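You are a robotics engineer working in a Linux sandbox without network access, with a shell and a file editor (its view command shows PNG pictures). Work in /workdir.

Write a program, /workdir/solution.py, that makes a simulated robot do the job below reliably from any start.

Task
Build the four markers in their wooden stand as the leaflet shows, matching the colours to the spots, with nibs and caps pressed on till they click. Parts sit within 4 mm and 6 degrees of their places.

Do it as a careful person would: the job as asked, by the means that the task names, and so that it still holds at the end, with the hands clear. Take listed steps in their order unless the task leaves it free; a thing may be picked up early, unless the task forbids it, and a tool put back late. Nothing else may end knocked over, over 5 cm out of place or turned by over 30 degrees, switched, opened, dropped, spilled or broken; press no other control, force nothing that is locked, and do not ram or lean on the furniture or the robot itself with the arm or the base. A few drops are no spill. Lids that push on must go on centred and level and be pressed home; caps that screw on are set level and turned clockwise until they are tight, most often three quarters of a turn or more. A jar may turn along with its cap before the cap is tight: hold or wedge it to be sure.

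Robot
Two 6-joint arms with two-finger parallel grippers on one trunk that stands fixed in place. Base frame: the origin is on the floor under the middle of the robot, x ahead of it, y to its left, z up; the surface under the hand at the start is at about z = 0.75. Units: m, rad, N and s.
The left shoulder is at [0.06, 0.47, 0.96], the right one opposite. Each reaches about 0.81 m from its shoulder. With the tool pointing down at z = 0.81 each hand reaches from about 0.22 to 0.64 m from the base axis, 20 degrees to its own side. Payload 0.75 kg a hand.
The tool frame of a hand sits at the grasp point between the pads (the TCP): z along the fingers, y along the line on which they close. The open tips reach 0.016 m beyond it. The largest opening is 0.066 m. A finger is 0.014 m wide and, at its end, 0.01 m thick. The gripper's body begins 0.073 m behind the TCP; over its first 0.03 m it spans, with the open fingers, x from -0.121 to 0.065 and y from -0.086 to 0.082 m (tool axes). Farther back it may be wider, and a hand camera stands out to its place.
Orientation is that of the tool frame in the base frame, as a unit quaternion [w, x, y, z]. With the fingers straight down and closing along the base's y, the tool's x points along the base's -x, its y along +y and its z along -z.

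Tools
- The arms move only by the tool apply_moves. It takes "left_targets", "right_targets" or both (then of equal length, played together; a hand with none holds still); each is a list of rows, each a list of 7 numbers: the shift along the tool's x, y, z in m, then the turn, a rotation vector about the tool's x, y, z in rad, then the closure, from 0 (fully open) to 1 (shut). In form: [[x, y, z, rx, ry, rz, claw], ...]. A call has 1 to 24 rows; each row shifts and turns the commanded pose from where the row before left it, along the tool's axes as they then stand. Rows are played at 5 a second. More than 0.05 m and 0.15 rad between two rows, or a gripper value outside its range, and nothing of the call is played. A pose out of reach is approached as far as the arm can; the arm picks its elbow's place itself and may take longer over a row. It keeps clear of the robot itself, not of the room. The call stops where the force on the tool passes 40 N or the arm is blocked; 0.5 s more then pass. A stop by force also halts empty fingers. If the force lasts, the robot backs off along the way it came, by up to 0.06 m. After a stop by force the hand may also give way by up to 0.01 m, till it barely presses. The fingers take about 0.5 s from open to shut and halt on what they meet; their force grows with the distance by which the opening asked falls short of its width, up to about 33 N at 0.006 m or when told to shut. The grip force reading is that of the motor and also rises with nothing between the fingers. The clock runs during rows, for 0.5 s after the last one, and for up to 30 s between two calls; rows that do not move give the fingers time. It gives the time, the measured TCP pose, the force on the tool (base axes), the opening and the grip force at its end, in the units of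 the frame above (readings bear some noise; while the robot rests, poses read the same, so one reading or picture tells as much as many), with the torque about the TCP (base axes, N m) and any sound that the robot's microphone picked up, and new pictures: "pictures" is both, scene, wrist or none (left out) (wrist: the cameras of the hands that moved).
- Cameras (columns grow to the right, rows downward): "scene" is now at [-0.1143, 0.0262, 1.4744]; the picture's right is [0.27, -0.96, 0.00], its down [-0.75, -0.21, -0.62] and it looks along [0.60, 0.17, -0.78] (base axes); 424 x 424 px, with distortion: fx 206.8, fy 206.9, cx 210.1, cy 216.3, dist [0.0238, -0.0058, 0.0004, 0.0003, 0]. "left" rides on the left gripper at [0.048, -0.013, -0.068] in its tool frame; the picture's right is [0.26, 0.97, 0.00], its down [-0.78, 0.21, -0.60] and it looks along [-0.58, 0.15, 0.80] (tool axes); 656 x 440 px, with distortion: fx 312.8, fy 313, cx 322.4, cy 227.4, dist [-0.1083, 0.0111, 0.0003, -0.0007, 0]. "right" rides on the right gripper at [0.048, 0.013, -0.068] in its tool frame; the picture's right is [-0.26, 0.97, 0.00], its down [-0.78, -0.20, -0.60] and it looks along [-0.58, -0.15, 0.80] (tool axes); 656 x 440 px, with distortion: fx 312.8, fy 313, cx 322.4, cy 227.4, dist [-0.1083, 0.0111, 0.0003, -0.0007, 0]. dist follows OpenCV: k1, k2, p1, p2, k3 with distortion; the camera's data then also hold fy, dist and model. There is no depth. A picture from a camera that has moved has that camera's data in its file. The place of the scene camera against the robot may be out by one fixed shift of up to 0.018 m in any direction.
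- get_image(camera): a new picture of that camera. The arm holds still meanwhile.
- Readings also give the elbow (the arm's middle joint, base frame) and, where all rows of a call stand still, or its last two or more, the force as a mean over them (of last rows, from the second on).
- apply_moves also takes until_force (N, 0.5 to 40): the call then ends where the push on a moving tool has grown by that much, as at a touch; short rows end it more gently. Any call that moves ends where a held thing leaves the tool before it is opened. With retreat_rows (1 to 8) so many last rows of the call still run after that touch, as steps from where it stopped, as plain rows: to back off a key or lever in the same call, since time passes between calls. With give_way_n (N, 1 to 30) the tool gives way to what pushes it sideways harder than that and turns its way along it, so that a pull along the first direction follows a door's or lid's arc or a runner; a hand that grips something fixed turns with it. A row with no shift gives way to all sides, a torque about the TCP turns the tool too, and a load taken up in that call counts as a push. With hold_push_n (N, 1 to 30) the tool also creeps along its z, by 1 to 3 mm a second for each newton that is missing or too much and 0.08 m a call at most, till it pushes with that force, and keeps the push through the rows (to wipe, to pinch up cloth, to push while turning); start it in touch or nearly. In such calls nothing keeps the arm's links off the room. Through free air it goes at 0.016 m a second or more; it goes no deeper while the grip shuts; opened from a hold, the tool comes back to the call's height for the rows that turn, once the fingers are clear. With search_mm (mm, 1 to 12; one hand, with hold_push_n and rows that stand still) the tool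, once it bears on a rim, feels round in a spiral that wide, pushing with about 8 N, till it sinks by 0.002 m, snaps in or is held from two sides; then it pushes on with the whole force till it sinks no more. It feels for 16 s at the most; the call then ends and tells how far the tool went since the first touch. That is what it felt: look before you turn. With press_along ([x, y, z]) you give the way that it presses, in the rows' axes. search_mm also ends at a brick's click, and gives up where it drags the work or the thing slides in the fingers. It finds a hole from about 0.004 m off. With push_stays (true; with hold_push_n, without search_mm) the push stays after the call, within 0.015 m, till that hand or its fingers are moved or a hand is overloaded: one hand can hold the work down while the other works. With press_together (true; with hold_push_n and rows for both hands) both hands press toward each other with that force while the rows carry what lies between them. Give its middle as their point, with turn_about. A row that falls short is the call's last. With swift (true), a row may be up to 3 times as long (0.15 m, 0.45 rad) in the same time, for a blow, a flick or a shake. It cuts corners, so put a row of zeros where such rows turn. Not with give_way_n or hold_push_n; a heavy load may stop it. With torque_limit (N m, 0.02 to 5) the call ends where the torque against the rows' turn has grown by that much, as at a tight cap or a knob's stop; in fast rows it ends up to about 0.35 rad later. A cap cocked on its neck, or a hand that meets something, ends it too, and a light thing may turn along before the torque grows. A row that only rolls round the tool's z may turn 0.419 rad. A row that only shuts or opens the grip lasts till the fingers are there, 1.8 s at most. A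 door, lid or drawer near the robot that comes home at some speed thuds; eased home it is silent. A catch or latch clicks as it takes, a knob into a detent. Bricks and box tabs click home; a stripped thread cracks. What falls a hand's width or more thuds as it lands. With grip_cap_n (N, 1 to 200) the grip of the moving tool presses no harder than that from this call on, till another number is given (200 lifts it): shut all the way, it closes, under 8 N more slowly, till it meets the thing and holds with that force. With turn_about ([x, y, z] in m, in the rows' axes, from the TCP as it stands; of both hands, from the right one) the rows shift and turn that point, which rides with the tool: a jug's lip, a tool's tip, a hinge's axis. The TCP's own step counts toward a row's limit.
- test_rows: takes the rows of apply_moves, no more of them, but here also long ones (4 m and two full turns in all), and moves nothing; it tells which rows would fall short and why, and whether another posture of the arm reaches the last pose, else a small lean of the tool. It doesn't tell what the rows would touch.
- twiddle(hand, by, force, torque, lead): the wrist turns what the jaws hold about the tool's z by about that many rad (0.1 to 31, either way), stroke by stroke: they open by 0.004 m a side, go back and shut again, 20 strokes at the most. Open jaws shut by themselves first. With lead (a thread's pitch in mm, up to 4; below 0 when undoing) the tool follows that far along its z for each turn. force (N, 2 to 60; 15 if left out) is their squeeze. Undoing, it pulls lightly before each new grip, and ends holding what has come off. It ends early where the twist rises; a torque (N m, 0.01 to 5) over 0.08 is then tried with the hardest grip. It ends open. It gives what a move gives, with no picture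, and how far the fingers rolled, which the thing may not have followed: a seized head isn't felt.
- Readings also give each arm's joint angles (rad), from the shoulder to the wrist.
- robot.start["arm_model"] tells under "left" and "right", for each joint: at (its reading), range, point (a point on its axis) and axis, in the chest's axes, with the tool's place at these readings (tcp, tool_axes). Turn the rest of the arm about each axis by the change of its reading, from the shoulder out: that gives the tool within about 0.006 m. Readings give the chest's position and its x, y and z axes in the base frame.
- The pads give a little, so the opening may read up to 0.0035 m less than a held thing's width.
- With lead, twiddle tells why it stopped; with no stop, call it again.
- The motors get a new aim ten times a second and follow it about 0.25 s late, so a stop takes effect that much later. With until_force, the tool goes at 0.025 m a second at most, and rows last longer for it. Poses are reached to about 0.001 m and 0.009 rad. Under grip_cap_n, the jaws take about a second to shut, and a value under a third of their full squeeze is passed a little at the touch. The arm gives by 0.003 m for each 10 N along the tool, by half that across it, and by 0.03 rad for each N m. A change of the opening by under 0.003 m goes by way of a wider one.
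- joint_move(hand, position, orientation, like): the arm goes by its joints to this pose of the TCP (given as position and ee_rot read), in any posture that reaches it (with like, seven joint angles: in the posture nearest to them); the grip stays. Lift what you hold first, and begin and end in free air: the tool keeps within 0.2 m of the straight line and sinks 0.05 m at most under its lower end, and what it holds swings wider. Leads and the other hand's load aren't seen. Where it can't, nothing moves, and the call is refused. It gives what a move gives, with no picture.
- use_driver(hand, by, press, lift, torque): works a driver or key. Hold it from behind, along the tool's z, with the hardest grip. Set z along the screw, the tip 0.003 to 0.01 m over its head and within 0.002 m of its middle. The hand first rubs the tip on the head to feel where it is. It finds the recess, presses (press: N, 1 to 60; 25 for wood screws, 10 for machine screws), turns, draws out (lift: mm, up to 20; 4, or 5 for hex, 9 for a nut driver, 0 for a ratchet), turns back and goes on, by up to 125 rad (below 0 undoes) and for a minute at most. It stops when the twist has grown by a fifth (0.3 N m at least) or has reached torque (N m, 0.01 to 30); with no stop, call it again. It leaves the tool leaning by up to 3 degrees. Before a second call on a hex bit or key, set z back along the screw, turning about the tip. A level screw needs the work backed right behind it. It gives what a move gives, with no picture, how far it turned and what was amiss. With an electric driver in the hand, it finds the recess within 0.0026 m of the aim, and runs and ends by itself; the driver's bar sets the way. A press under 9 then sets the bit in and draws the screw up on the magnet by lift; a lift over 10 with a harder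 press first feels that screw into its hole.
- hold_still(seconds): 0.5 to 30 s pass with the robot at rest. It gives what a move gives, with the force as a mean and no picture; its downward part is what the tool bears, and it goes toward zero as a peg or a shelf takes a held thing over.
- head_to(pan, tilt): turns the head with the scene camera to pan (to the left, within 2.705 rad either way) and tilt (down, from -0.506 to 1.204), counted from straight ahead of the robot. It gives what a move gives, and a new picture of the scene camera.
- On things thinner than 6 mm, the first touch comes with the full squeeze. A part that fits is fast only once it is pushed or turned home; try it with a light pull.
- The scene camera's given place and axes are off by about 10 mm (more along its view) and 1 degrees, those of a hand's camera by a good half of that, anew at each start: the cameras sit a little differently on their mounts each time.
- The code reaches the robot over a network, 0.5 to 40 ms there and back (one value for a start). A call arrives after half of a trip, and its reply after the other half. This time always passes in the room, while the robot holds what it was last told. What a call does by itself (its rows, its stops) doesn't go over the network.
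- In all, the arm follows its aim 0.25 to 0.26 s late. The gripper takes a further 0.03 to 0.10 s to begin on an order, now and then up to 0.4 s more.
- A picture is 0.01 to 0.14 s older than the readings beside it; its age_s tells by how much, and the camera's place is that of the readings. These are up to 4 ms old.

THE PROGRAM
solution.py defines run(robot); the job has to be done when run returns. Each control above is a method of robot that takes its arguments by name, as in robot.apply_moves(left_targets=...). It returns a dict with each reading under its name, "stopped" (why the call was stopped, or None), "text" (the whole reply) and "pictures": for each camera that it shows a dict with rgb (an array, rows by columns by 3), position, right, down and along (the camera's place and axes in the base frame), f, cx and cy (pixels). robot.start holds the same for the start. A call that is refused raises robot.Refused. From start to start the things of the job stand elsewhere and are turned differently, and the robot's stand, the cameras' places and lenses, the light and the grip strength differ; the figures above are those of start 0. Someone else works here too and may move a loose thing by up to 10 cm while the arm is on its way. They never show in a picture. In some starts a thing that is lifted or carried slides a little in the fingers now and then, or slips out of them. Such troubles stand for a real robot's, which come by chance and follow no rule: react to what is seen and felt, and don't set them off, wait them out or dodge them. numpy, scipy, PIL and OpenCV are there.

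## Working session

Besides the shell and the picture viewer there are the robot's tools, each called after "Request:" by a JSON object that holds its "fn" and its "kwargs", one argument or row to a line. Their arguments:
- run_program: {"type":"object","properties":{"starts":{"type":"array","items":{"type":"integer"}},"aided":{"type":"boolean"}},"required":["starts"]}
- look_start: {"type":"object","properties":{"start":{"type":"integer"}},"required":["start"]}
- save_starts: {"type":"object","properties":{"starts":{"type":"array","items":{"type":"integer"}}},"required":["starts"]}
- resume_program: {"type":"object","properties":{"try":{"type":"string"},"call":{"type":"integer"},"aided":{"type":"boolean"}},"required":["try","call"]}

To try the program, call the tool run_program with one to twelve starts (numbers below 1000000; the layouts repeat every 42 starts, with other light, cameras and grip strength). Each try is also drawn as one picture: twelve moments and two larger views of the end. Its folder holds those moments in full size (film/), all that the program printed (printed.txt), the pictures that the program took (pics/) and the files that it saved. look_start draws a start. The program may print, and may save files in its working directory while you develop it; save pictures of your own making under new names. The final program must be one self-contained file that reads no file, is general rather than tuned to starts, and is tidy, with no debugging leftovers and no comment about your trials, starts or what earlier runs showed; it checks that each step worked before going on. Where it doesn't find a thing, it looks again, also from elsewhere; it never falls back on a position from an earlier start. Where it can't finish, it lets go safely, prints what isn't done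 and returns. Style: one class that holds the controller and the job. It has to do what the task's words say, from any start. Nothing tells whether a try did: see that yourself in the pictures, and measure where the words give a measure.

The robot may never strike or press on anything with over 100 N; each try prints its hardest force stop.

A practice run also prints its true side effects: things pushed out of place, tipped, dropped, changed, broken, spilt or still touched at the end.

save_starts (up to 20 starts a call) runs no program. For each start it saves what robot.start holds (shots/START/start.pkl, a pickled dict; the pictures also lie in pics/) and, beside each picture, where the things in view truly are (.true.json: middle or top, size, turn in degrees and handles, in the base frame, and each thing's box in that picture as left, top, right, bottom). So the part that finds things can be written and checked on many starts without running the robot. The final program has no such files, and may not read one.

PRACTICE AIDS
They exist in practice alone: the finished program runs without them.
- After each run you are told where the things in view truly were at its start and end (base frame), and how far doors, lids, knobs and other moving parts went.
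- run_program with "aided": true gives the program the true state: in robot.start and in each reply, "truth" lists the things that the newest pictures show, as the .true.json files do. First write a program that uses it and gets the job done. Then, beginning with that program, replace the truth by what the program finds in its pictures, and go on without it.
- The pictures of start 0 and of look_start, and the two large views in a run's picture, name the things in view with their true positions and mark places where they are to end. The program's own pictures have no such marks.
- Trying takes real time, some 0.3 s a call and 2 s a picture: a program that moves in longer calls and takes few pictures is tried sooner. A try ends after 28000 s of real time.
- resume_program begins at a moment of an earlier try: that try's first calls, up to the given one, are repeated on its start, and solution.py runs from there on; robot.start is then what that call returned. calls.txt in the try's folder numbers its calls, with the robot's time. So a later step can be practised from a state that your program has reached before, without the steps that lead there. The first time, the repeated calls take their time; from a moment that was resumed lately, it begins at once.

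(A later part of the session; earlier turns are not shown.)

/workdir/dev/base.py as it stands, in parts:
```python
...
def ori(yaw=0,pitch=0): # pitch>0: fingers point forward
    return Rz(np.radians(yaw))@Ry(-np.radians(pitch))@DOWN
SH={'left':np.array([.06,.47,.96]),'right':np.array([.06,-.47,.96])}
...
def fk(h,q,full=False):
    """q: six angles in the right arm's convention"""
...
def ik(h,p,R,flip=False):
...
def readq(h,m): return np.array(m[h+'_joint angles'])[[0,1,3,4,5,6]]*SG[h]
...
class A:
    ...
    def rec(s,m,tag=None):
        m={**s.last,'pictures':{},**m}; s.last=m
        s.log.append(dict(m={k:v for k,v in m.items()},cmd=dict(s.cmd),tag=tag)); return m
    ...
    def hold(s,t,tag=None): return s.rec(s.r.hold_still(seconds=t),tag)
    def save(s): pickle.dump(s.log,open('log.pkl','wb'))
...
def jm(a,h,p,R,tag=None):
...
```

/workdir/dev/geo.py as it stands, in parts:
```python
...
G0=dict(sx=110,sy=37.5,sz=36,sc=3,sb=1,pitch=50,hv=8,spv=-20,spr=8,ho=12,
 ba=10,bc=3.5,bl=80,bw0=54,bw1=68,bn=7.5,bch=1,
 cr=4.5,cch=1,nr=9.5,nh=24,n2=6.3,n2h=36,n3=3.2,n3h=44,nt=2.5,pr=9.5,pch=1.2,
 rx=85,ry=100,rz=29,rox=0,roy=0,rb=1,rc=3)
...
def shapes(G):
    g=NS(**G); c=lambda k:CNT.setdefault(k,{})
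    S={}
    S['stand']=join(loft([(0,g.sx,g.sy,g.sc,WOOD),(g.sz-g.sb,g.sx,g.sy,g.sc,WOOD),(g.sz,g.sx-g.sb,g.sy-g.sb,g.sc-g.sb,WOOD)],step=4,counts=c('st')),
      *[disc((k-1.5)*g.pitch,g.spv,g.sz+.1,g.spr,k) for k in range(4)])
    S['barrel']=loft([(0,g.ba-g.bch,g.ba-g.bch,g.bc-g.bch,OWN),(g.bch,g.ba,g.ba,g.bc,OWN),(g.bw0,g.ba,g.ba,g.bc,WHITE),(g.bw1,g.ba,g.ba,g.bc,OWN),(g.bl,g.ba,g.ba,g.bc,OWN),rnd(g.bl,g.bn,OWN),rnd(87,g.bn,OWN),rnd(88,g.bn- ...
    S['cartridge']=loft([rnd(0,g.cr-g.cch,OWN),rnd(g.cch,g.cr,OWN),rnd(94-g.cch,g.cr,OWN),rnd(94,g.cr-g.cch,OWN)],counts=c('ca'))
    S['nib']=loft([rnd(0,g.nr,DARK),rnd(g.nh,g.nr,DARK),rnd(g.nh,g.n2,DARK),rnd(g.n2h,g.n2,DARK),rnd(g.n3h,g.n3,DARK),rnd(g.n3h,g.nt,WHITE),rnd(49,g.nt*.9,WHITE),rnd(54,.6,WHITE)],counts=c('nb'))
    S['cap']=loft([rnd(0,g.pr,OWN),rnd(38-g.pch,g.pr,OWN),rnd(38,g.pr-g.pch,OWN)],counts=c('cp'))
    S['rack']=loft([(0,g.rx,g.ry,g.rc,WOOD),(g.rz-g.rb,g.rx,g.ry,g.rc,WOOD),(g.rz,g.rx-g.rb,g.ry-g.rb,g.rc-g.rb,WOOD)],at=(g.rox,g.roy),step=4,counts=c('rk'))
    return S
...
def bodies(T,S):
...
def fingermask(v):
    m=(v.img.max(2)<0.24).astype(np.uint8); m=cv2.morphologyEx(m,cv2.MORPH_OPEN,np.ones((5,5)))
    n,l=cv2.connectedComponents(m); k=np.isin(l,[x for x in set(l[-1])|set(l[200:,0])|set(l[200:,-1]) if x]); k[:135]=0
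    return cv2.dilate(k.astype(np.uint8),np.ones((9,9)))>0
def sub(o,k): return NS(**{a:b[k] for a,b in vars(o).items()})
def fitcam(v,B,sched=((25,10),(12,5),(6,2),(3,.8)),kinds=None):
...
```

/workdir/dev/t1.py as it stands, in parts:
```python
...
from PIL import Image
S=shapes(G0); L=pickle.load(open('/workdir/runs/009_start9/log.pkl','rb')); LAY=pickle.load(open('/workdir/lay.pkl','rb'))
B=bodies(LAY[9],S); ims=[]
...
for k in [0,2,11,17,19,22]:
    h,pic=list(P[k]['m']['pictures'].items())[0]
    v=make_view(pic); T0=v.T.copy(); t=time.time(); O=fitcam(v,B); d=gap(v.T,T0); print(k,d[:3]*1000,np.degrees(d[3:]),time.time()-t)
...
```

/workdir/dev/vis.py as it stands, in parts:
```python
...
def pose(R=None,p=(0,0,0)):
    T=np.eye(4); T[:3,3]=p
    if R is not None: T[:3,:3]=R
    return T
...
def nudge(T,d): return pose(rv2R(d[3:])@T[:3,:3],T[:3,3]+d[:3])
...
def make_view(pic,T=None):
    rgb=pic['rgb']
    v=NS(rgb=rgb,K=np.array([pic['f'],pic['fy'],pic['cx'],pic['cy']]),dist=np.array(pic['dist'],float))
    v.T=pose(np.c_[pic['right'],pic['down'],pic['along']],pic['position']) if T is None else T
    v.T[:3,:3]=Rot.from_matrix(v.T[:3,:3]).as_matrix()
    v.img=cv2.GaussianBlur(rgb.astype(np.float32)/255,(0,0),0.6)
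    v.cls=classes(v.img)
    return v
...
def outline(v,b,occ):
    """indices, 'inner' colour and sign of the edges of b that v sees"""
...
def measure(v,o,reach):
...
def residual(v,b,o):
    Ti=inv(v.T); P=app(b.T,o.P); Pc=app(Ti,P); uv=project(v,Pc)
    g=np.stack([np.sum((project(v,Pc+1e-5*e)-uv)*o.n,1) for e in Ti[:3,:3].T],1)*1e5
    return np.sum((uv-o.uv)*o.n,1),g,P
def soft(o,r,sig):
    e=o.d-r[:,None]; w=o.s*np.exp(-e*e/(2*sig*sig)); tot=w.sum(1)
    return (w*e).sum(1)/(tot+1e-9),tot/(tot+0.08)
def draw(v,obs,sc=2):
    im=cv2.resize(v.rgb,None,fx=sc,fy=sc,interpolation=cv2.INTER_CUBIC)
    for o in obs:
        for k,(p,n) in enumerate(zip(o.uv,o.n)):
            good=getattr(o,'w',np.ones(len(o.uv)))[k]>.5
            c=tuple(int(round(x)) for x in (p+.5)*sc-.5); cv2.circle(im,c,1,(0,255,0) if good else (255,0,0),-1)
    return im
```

View /tmp/m1.png

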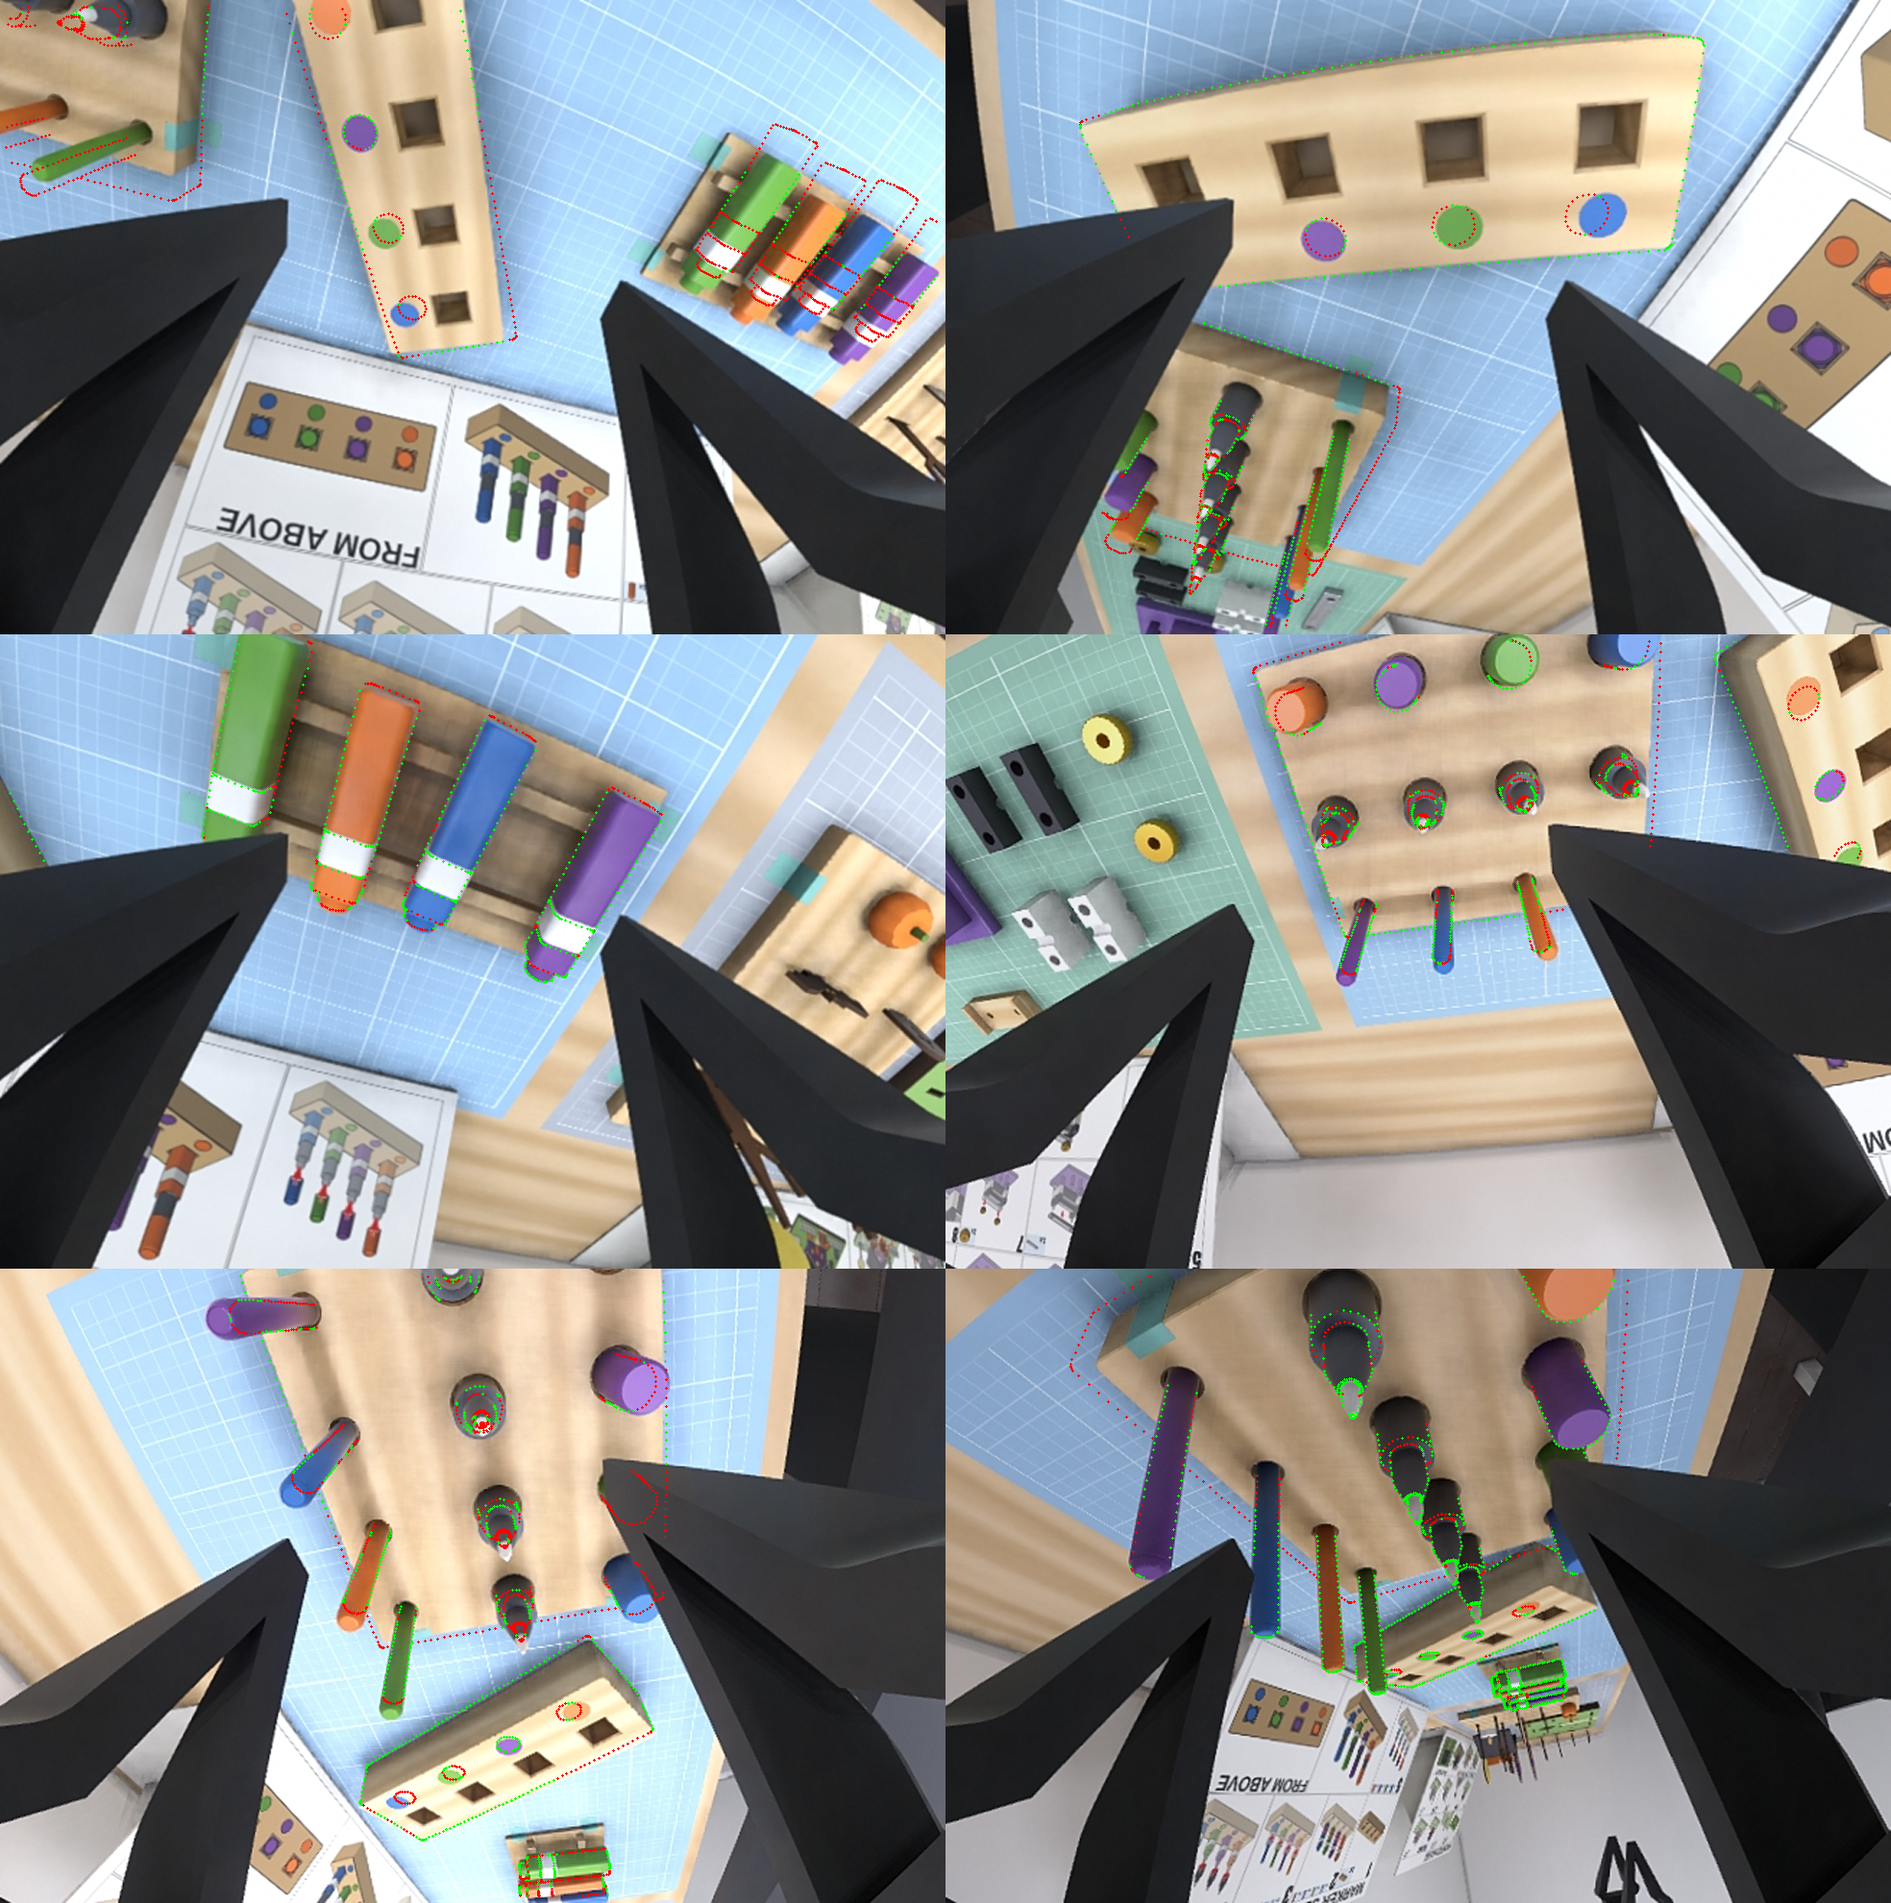

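```bash
cd /workdir/dev; cat > t2.py <<'E'
from geo import *
from PIL import Image
import os
G=dict(G0,pitch=52,rx=78,ry=92)
if os.path.exists('G.pkl'): G.update(pickle.load(open('G.pkl','rb')))
S=shapes(G); LAY=pickle.load(open('/workdir/lay.pkl','rb'))
sets=[]
for s in (5,9):
    L=pickle.load(open(f'/workdir/runs/009_start{s}/log.pkl','rb')); B=bodies(LAY[s],S); V=[]
    for b in B: b.T0=b.T.copy()
    for e in L:
        if e['tag']!='pic': continue
        h,pic=list(e['m']['pictures'].items())[0]
        v=make_view(pic); v.T0=v.T.copy(); v.h=h; v.q=readq(h,e['m']); v.qc=ik(h,*e['cmd'][h]); v.tool=pose(*fk(h,v.q)[::-1]); V.append(v)
    sets.append((B,V))
def init(B,V):
    for h in SH:
        W=[v for v in V if v.h==h]; corr=np.eye(4)
        for rep in range(2):
            D=[]
            for v in W:
                v.T=v.T0@corr; fitcam(v,B,((30,14),(16,7),(8,3)) if rep==0 else ((14,6),(8,3),(4,1.5))); D.append(gap(inv(v.T0)@v.T,np.eye(4)))
            corr=nudge(np.eye(4),np.median(D,0))
for B,V in sets: init(B,V)
keys=[k for k in G if k not in('hv','ho','sx','sz','rox','roy')]
for reach,sig in[(8,3),(6,2),(5,1.5),(4,1),(3,.7),(3,.6)]:
    S=shapes(G); dS=[shapes({**G,k:G[k]+.01}) for k in keys]; nk=len(keys)
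    items=[]; n=nk+5
    for B,V in sets:
        for b in B: b.shape=S[b.kind]; b.k=n; n+=6
        for v in V: v.k=n; n+=6
    A=np.zeros((n,n)); y=np.zeros(n); A[range(nk),range(nk)]=1/1.**2; A[nk:nk+5,nk:nk+5]=np.eye(5)*1e12; res={}
    for B,V in sets:
        for b in B:
            sg=np.array({'stand':[.4,.4,.05,.5,.5,5],'barrel':[.5,.5,.3,3,3,8],'rack':[1,1,.05,.5,.5,2]}.get(b.kind,[.3,.3,.3,5,5,.1]))*1e-3
            if b.kind=='cartridge': sg[3:5]=.02
            i=slice(b.k,b.k+6); A[i,i]+=np.diag(1/sg**2); y[i]-=gap(b.T,b.T0)/sg**2
        for v in V:
            fm=fingermask(v); i=slice(v.k,v.k+6); A[i,i]+=np.eye(6)/.05**2; v.O=[]
            for b in B:
                o=outline(v,b,B); o=sub(o,~fm[o.uv[:,1].astype(int),o.uv[:,0].astype(int)])
                if not len(o.i): continue
                measure(v,o,reach); r,g,P=residual(v,b,o); o.e,o.w=soft(o,r,sig); v.O.append((b,o))
                Js=np.stack([np.sum(g*((d[b.kind].E[o.i,:3]-o.P)@b.T[:3,:3].T),1)/.01 for d in dS],1)
                J=np.c_[Js,g,np.cross(P-b.T[:3,3],g),-g,-np.cross(P-v.T[:3,3],g)]; w=o.w*np.minimum(o.px,6)/6/sig**2
                ix=np.r_[:nk,b.k:b.k+6,v.k:v.k+6]; A[np.ix_(ix,ix)]+=J.T@(J*w[:,None]); y[ix]+=J.T@(w*o.e)
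                res.setdefault(b.kind,[]).append(np.c_[o.e,o.w])
    d=np.linalg.solve(A,y)*1.3
    for k,x in zip(keys,d): G[k]+=x
    G['sc']=max(G['sc'],G['sb']+.1); G['rc']=max(G['rc'],G['rb']+.1)
    for B,V in sets:
        for x in B+V: x.T=nudge(x.T,d[x.k:x.k+6])
    print({k:(lambda r:(round(float(np.sqrt(np.average(r[:,0]**2,weights=r[:,1]))),2),round(float(r[:,1].mean()),2)))(np.vstack(r)) for k,r in res.items()})
print({k:round(float(x),2) for k,x in G.items()}); pickle.dump(G,open('G.pkl','wb'))
out=[]
for B,V in sets:
    for v in V:
        i=slice(v.k,v.k+6); d=gap(inv(v.tool)@v.T,inv(v.tool)@v.T0)
        out.append(dict(h=v.h,q=v.q,qc=v.qc,T=v.T,T0=v.T0,tool=v.tool,info=A[i,i],set=len(out)//29))
    print([(b.kind[:3],gap(b.T,b.T0)[:3].round(4)*1000) for b in B if b.kind in('stand','rack','barrel')])
pickle.dump(out,open('cams.pkl','wb'))
V=sets[1][1]; ims=[draw(V[k],[o for b,o in V[k].O],1.2) for k in (0,11,19,22)]
Image.fromarray(np.vstack([np.hstack(ims[i:i+2]) for i in (0,2)])).save('/tmp/m1.png')
E
time python3 t2.py >/dev/null; time python3 t2.py
```

```text
{'stand': (0.87, 0.86), 'barrel': (1.05, 0.82), 'cartridge': (0.74, 0.83), 'nib': (1.07, 0.84), 'rack': (0.94, 0.82), 'cap': (1.04, 0.8)}
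{'stand': (0.57, 0.84), 'barrel': (0.76, 0.79), 'cartridge': (0.47, 0.83), 'nib': (0.7, 0.81), 'rack': (0.58, 0.8), 'cap': (0.62, 0.78)}
{'stand': (0.46, 0.83), 'barrel': (0.58, 0.78), 'cartridge': (0.43, 0.82), 'nib': (0.57, 0.79), 'rack': (0.46, 0.79), 'cap': (0.49, 0.77)}
{'stand': (0.37, 0.81), 'barrel': (0.47, 0.76), 'cartridge': (0.38, 0.8), 'nib': (0.48, 0.75), 'rack': (0.37, 0.77), 'cap': (0.41, 0.74)}
{'stand': (0.32, 0.8), 'barrel': (0.39, 0.74), 'cartridge': (0.35, 0.78), 'nib': (0.44, 0.7), 'rack': (0.32, 0.76), 'cap': (0.37, 0.72)}
{'stand': (0.28, 0.79), 'barrel': (0.36, 0.73), 'cartridge': (0.34, 0.77), 'nib': (0.41, 0.68), 'rack': (0.3, 0.75), 'cap': (0.34, 0.71)}
{'sx': 110.0, 'sy': 37.42, 'sz': 36.0, 'sc': 3.29, 'sb': 0.48, 'pitch': 54.03, 'hv': 8.0, 'spv': -21.55, 'spr': 8.94, 'ho': 12.0, 'ba': 9.91, 'bc': 3.62, 'bl': 79.82, 'bw0': 51.73, 'bw1': 65.98, 'bn': 7.34, 'bch': 0.45, 'cr': 4.91, 'cch': 1.91, 'nr': 10.06, 'nh': 25.69, 'n2': 6.29, 'n2h': 35.96, 'n3': 2.89, 'n3h': 44.22, 'nt': 2.78, 'pr': 9.87, 'pch': 2.0, 'rx': 79.78, 'ry': 94.83, 'rz': 24.71, 'rox': 0.0, 'roy': 0.0, 'rb': 0.31, 'rc': 3.24}
[('sta', array([ 0.4, -0. , -0.1])), ('bar', array([ 0.2, -0.3,  0.2])), ('bar', array([-0.5,  0.7,  0.2])), ('bar', array([ 0.2, -0.6,  0.2])), ('bar', array([0. , 0.4, 0.3])), ('rac', array([0.1, 0.1, 0. ]))]
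[('sta', array([ 0. ,  0.2, -0.1])), ('bar', array([0.1, 0.2, 0. ])), ('bar', array([-0. ,  0.4,  0.2])), ('bar', array([-0.2, -0.2,  0.1])), ('bar', array([0.3, 0.4, 0.1])), ('rac', array([0., 0., 0.]))]
real	1m47.266s
user	1m41.961s
sys	0m5.610s

real	1m41.641s
user	1m39.128s
sys	0m2.912s
```

View /tmp/m1.png

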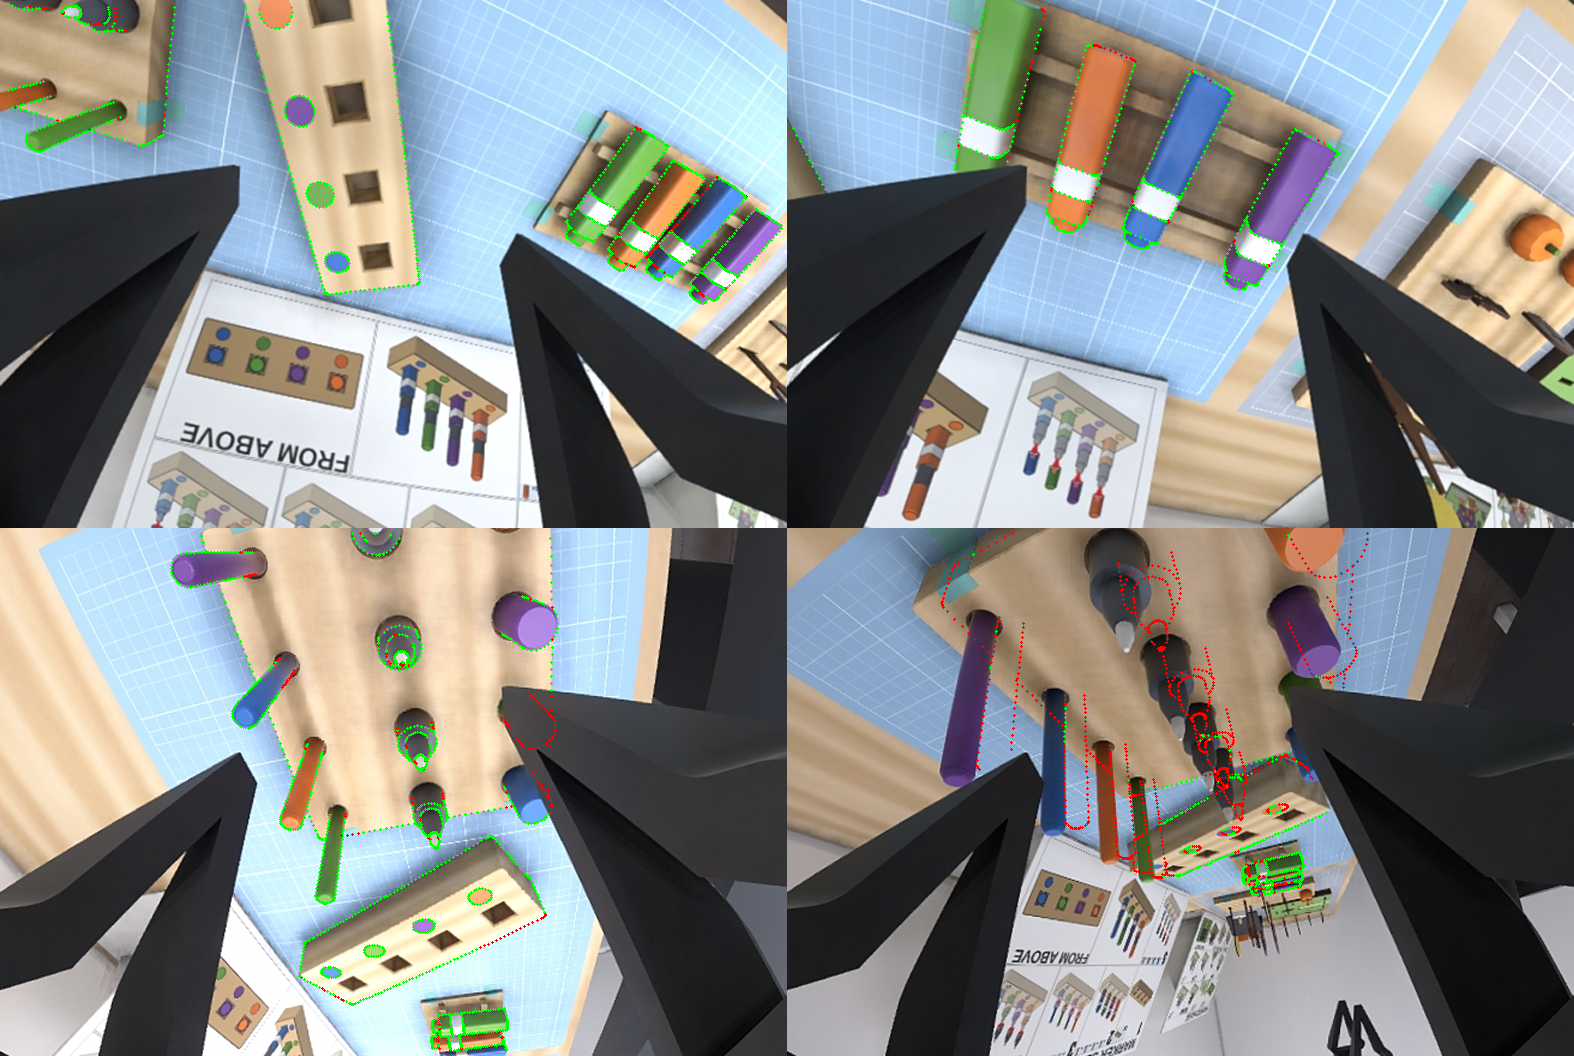

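```bash
cd /workdir/dev; cat > t3.py <<'E'
from geo import *
from scipy.optimize import least_squares
np.set_printoptions(precision=1,suppress=True,linewidth=200,formatter={'float':'{:6.1f}'.format})
C=pickle.load(open('cams.pkl','rb'))
for h in SH:
    M=np.array([gap(inv(c['tool'])@c['T0'],np.eye(4)) for c in C if c['h']==h]); print(h,M.mean(0)*1000,M.std(0)*1000)
    X0=nudge(np.eye(4),M.mean(0))
    for s in (0,1):
        D=[c for c in C if c['h']==h and c['set']==s]
        def model(x,c):
            q=c['q']+x[:6]; return pose(*fk(h,q)[::-1])@nudge(X0,x[6:12])
        def f(x): return np.r_[np.concatenate([gap(c['T'],model(x,c))/([.001]*3+[.005]*3) for c in D]),x[:6]/.05,x[6:9]/.005,x[9:12]/.01]
        r=least_squares(f,np.zeros(12),loss='soft_l1'); x=r.x
        print(h,s,'offs',x[:6]*1000,'mount',x[6:]*1000)
        for c in D:
            # residual in joint space
            Tt=c['T']@inv(nudge(X0,x[6:12])); q=c['q']+x[:6]; p,R,J,_,_=fk(h,q,True); e=gap(Tt,pose(R,p))
            print('  res',e*1000,'| joint',np.linalg.solve(J,e)*1000,'| q',c['q']*57.3) if s==1 else 0
E
python3 t3.py
```

```text
left [  47.2  -13.1  -68.1 -544.6 -419.2 1263.1] [   0.7    0.7    0.6    1.2    1.6    1.3]
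left 0 offs [  14.5    1.0    0.7  -32.2    9.6  -20.2] mount [  -1.2    3.6    8.2    0.9   -7.7   -1.3]
left 1 offs [  19.8    0.9   -3.3  -39.3   16.9  -72.5] mount [  -2.3    4.4    5.3    7.6   -9.0   -2.2]
  res [   0.3    0.3    0.5    3.1   -1.5   -2.5] | joint [  -0.4    0.3   -2.4    3.4    3.3    1.0] | q [ -46.0   17.3   87.2   -0.1   75.9  -45.8]
  res [  -0.2   -0.1    0.9   -1.3   -2.4   -3.3] | joint [  -0.8   -3.1    1.9    0.7   -1.5    2.2] | q [ -42.7   25.6   87.6   -0.2   67.3    2.2]
  res [   0.1    0.6    0.8   -5.6   -2.2   -0.8] | joint [   2.3   -5.3    6.1   -2.9   -6.0    4.4] | q [ -42.7   27.8   84.7    0.2   68.4   47.3]
  res [   0.2   -0.1   -0.1    4.1    8.3   -1.5] | joint [   1.3    6.4  -10.0   -2.6   12.6    3.5] | q [ -45.3   27.0   88.8   -0.1   66.8  -90.2]
  res [   0.2   -0.0   -0.0   -2.1   -0.8    2.2] | joint [   0.5   -0.5    1.3   -1.0   -2.8   -1.0] | q [ -42.1    8.8  117.2   -1.8   36.2    4.1]
  res [  -0.1    0.1   -0.1    0.8   -0.8    0.7] | joint [  -0.7   -0.1    0.6    2.0    0.1   -2.5] | q [ -53.4    9.9  113.7   19.5   44.0  -56.1]
  res [   0.4   -0.0   -0.2   -5.8   -0.3    0.4] | joint [   2.9    0.2    2.0   -8.6   -3.3    8.6] | q [ -32.0   13.1  108.9  -20.2   46.7   60.6]
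  res [  -4.0    3.6    8.7  100.7   52.6   16.2] | joint [ -36.0  -51.6  -40.4  334.8  -29.3 -383.7] | q [ -23.4    9.6  131.2  -69.5   30.1  106.1]
  res [   6.8   17.5   -2.4  -76.2   27.2 -113.3] | joint [ 124.3  -67.2  109.7  211.2 -214.3  -69.6] | q [ -60.7    6.3  135.9   74.8   26.1 -106.6]
  res [  -2.3   -6.0   -0.6   -3.1   17.9  -70.7] | joint [  34.0    5.9  -21.8  163.6    8.3  -83.5] | q [ -28.1    2.3  160.9   29.5  -38.0  -10.8]
  res [  -0.3   -0.7    0.3    3.0    0.7   -5.2] | joint [  -2.4    1.7   -4.2    2.2    5.0    1.5] | q [ -42.7   29.1   90.3    0.2   61.4  -42.5]
  res [   0.8    0.2   -0.3    1.6    5.8   -1.8] | joint [   0.9    6.5   -6.6    0.9    6.2    2.0] | q [ -11.7   -1.7  127.1   -0.0   56.5  -11.6]
  res [   1.0   -0.6    0.3    0.9    3.6   -5.3] | joint [  -2.4    4.7   -8.3    1.8    7.4    1.4] | q [  -8.6   21.1  108.1   -2.8   71.2   -7.1]
  res [   0.6   -0.6   -1.5   -7.0   -1.0   -0.3] | joint [   2.4    7.3   -0.2  -15.8   -2.3   16.8] | q [   3.3    3.2  137.2  -31.0   36.4   88.2]
  res [   0.2    0.5   -1.7   -2.1    5.1    0.1] | joint [   9.1    8.8   -1.1   27.0    3.8  -21.5] | q [ -26.8   -8.4  165.7  -53.9  -21.0   30.5]
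  res [   0.2    1.3    0.3   -3.8    0.6    1.3] | joint [   2.7   -4.5    7.0   -5.4   -5.3    4.6] | q [ -60.2   17.4   99.6    0.3   33.7   -0.4]
  res [  -0.9    0.1    0.5   -7.9    0.9    1.6] | joint [  -0.2   -2.4    6.5  -48.8   -0.1   44.7] | q [ -53.8   20.2  112.6  -73.7   12.2   85.0]
right [  48.2   13.1  -68.5 -449.0 -583.1 1759.6] [   0.8    0.8    0.8    1.1    1.1    1.2]
right 0 offs [  -0.0   -5.2    7.3    7.0   -9.0   20.4] mount [  -0.4   -5.7    9.1   -4.2   -4.6    1.5]
right 1 offs [  -5.8    8.4  -11.3  -11.5   36.0  -55.5] mount [  -4.7    1.4    1.4    2.8  -10.1   -2.0]
  res [   0.5    0.4   -0.5   -5.4    1.0    1.3] | joint [   0.7    6.1   -7.7   -2.4    6.5   -0.1] | q [  54.2   22.5   78.8    0.1   79.4   54.0]
  res [   0.1    0.3    0.4   -2.2   -4.0    0.3] | joint [   2.1    0.1   -1.6   -4.5    0.7    3.1] | q [  51.4   27.1   80.1   -0.1   73.2    6.6]
  res [   0.2   -0.7    0.4    0.8   -3.0    1.6] | joint [  -0.4   -3.6    4.7   -2.0   -3.6   -1.4] | q [  50.4   29.5   76.7    0.0   74.6  -39.5]
  res [   0.5   -0.6   -1.2    0.7    1.2   -2.2] | joint [  -2.4    1.8    2.0    1.8   -3.6   -0.9] | q [  52.8   12.3  111.0   -4.0   39.4   10.3]
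  res [   1.7   -1.1   -1.1    0.0    1.0    0.9] | joint [  -5.8    0.7    3.0   -0.6   -6.3   -3.7] | q [  69.2   13.5  112.1  -37.5   44.6   84.3]
  res [   8.8   -6.4    3.1   -1.8    4.6   15.1] | joint [ -32.0    6.2  -23.6   -3.9   39.5  -30.9] | q [  37.8   13.0  115.8   34.6   35.6  -67.8]
  res [   1.1   -1.5   -1.7   -0.4   -0.4   -3.9] | joint [  -5.2    4.8    2.9  -15.2   -7.5   13.9] | q [  51.9    1.6  143.7   10.3   -8.6   -8.8]
  res [   0.1    1.3   -0.3   -4.9    0.8    1.8] | joint [   2.6    6.7  -10.4   -2.5    8.1    1.7] | q [  51.8   29.4   82.7    0.1   68.6   51.5]
  res [  -0.8    0.8    0.8    4.6   -0.1    1.5] | joint [   1.1   -3.3    4.4    2.3   -5.0   -0.5] | q [  60.4   53.2   40.0   -0.3   68.1    0.8]
  res [  -0.3    0.5    0.0    0.9    1.0   -0.4] | joint [   0.3    1.2   -2.6    1.5    1.1   -0.1] | q [  69.7   49.5   56.4  -22.7   55.9   48.9]
  res [  -0.3    0.7    1.3    1.8    1.9   -1.9] | joint [   0.6   -0.3   -3.4    1.2    2.6    3.5] | q [  51.9   49.6   52.0   21.4   57.2  -46.4]
  res [  -0.6    0.2   -0.0    5.4    4.5    3.5] | joint [  -1.8   -0.6    2.6   42.6   -4.9  -41.6] | q [  60.5   32.7   96.3   -2.4    9.0    2.9]
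```

```bash
cd /workdir; cat dev/base.py > solution.py; cat >> solution.py <<'E'
def run(robot):
    a=A(robot)
    jm(a,'right',[0.3,-0.1,1.02],ori(90,54)); jm(a,'left',[0.3,0.3,1.0],ori(-20,0))
    for c in (0,.35,.7,.85,1):
        a.rec(robot.apply_moves(left_targets=[[0,0,0,0,0,0,c]]*4,right_targets=[[0,0,0,0,0,0,c]]*4,pictures='wrist'),'fing')
    a.rec(robot.apply_moves(left_targets=[[0,0,0,0,0,0,.55]]*4,right_targets=[[0,0,0,0,0,0,0]]*4),'x')
    for yaw in(0,-90,-45):
        jm(a,'left',[0.29,0.04,0.97],ori(yaw,0)); a.hold(.5); a.rec(robot.get_image(camera='right'),'grip')
    jm(a,'left',[0.3,0.3,1.0],ori(-20,0))
    a.save()
E
```

```text
(no output)
```

Request:
{"fn": "run_program", "kwargs": {
  "starts": [9]
}}

```text
start 9: the program ran to its end; ended at 23 s after 18 calls; force stops 0; side effects: none; picture: runs/010_start9/film.png
truly, at the start (base frame, m): marker stand middle [0.394, 0.144, 0.768], turned 28.0 degrees; orange marker barrel middle [0.362, 0.375, 0.775], turned -90.0 degrees; orange ink cartridge middle [0.42, -0.055, 0.802], turned -90.0 degrees; purple marker barrel middle [0.362, 0.475, 0.775], turned -90.0 degrees; purple ink cartridge middle [0.42, -0.155, 0.802], turned -90.0 degrees; green marker barrel middle [0.356, 0.33, 0.775], turned -93.0 degrees; green ink cartridge middle [0.42, -0.005, 0.802], turned -90.0 degrees; blue marker barrel middle [0.357, 0.416, 0.775], turned -94.0 degrees; blue ink cartridge middle [0.42, -0.105, 0.802], turned -90.0 degrees; marker nib middle [0.36, -0.005, 0.797], turned -90.0 degrees; orange round cap middle [0.3, -0.155, 0.789], turned -90.0 degrees; marker nib middle [0.36, -0.055, 0.797], turned -90.0 degrees; purple round cap middle [0.3, -0.105, 0.789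], turned -90.0 degrees; marker nib middle [0.36, -0.105, 0.797], turned -90.0 degrees; green round cap middle [0.3, -0.055, 0.789], turned -90.0 degrees; marker nib middle [0.36, -0.155, 0.797], turned -90.0 degrees
truly, at the end (base frame, m): marker stand middle [0.394, 0.144, 0.768], turned 28.0 degrees; orange marker barrel middle [0.362, 0.375, 0.775], turned -90.0 degrees; orange ink cartridge middle [0.42, -0.055, 0.802], turned -90.0 degrees; purple marker barrel middle [0.362, 0.475, 0.775], turned -90.0 degrees; green marker barrel middle [0.356, 0.33, 0.775], turned -93.0 degrees; green ink cartridge middle [0.42, -0.005, 0.802], turned -90.0 degrees; blue marker barrel middle [0.357, 0.416, 0.775], turned -94.0 degrees; blue ink cartridge middle [0.42, -0.105, 0.802], turned -90.0 degrees; marker nib middle [0.36, -0.005, 0.797], turned -90.0 degrees; orange round cap middle [0.3, -0.155, 0.789], turned -90.0 degrees; marker nib middle [0.36, -0.055, 0.797], turned -90.0 degrees; purple round cap middle [0.3, -0.105, 0.789], turned -90.0 degrees; marker nib middle [0.36, -0.105, 0.797], turned -90.0 degrees; green round cap middle [0.3, -0.055, 0.789], turned -90.0 degrees; marker nib middle [0.36, -0.155, 0.797], turned -90.0 degrees; blue round cap middle [0.3, -0.005, 0.789], turned -90.0 degrees
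jm right [ 0.3  -0.1   1.02] dq [  1.8649  34.9443  -4.2331 -10.5457   4.7002   0.3778] dt 2.7 real 2.0 
jm left [0.3 0.3 1. ] dq [ -4.7031  33.4517  -8.8739   3.       7.8295 -10.7689] dt 1.3 real 1.0 
jm left [0.29 0.04 0.97] dq [ 4.6327  6.5703  9.1029 -3.      2.7341  7.6327] dt 1.6 real 1.2 
jm left [0.29 0.04 0.97] dq [ 2.6327 10.5703  4.1029 -0.      2.7341 -2.1636] dt 1.9 real 1.3 
jm left [0.29 0.04 0.97] dq [ 0.6327 10.5703  4.1029 -0.      1.7341  8.2346] dt 1.3 real 0.9 
jm left [0.3 0.3 1. ] dq [-4.7031 33.4517 -6.8739  2.      5.8295  0.2311] dt 1.6 real 1.1
```

```bash
cd /workdir; R=$(ls -d runs/* | tail -1); ls $R/pics/*.png | xargs -n1 basename | tr '\n' ' '; python3 - $R <<'E'
import sys,glob,numpy as np,pickle
from PIL import Image
F=sorted(glob.glob(sys.argv[1]+'/pics/*.png'))
L=[f for f in F if 'left' in f]
g=lambda f:(255*(np.array(Image.open(f).convert('RGB'))/255.)**.55).astype(np.uint8)
ims=[g(L[1]),g(L[3]),g(L[5])]+[g(f) for f in F[-3:]]
Image.fromarray(np.vstack([np.hstack(ims[:3]),np.hstack(ims[3:])])).save('/tmp/m1.png')
for e in pickle.load(open(sys.argv[1]+'/log.pkl','rb')):
    print(e['tag'],e['m']['left_width'],e['m']['right_width'],e['m']['left_grasp_force'],end='; ')
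E
```

```text
000_left.png 000_right.png 000_scene.png 003_left.png 003_right.png 005_left.png 005_right.png 006_left.png 006_right.png 007_left.png 007_right.png 008_left.png 008_right.png 013_right.png 017_right.png 020_right.png None 0.066 0.066 0.0; None 0.066 0.066 0.1; fing 0.066 0.066 0.1; fing 0.043 0.043 0.0; fing 0.0202 0.02 0.1; fing 0.01 0.01 0.0; fing 0.0001 0.0001 20.8; x 0.03 0.0656 0.1; None 0.03 0.0656 0.1; None 0.03 0.0656 0.1; grip 0.03 0.0656 0.1; None 0.03 0.0656 0.0; None 0.03 0.0656 0.0; grip 0.03 0.0656 0.0; None 0.03 0.0656 0.0; None 0.03 0.0656 0.0; grip 0.03 0.0656 0.0; None 0.03 0.0656 0.0; 
```

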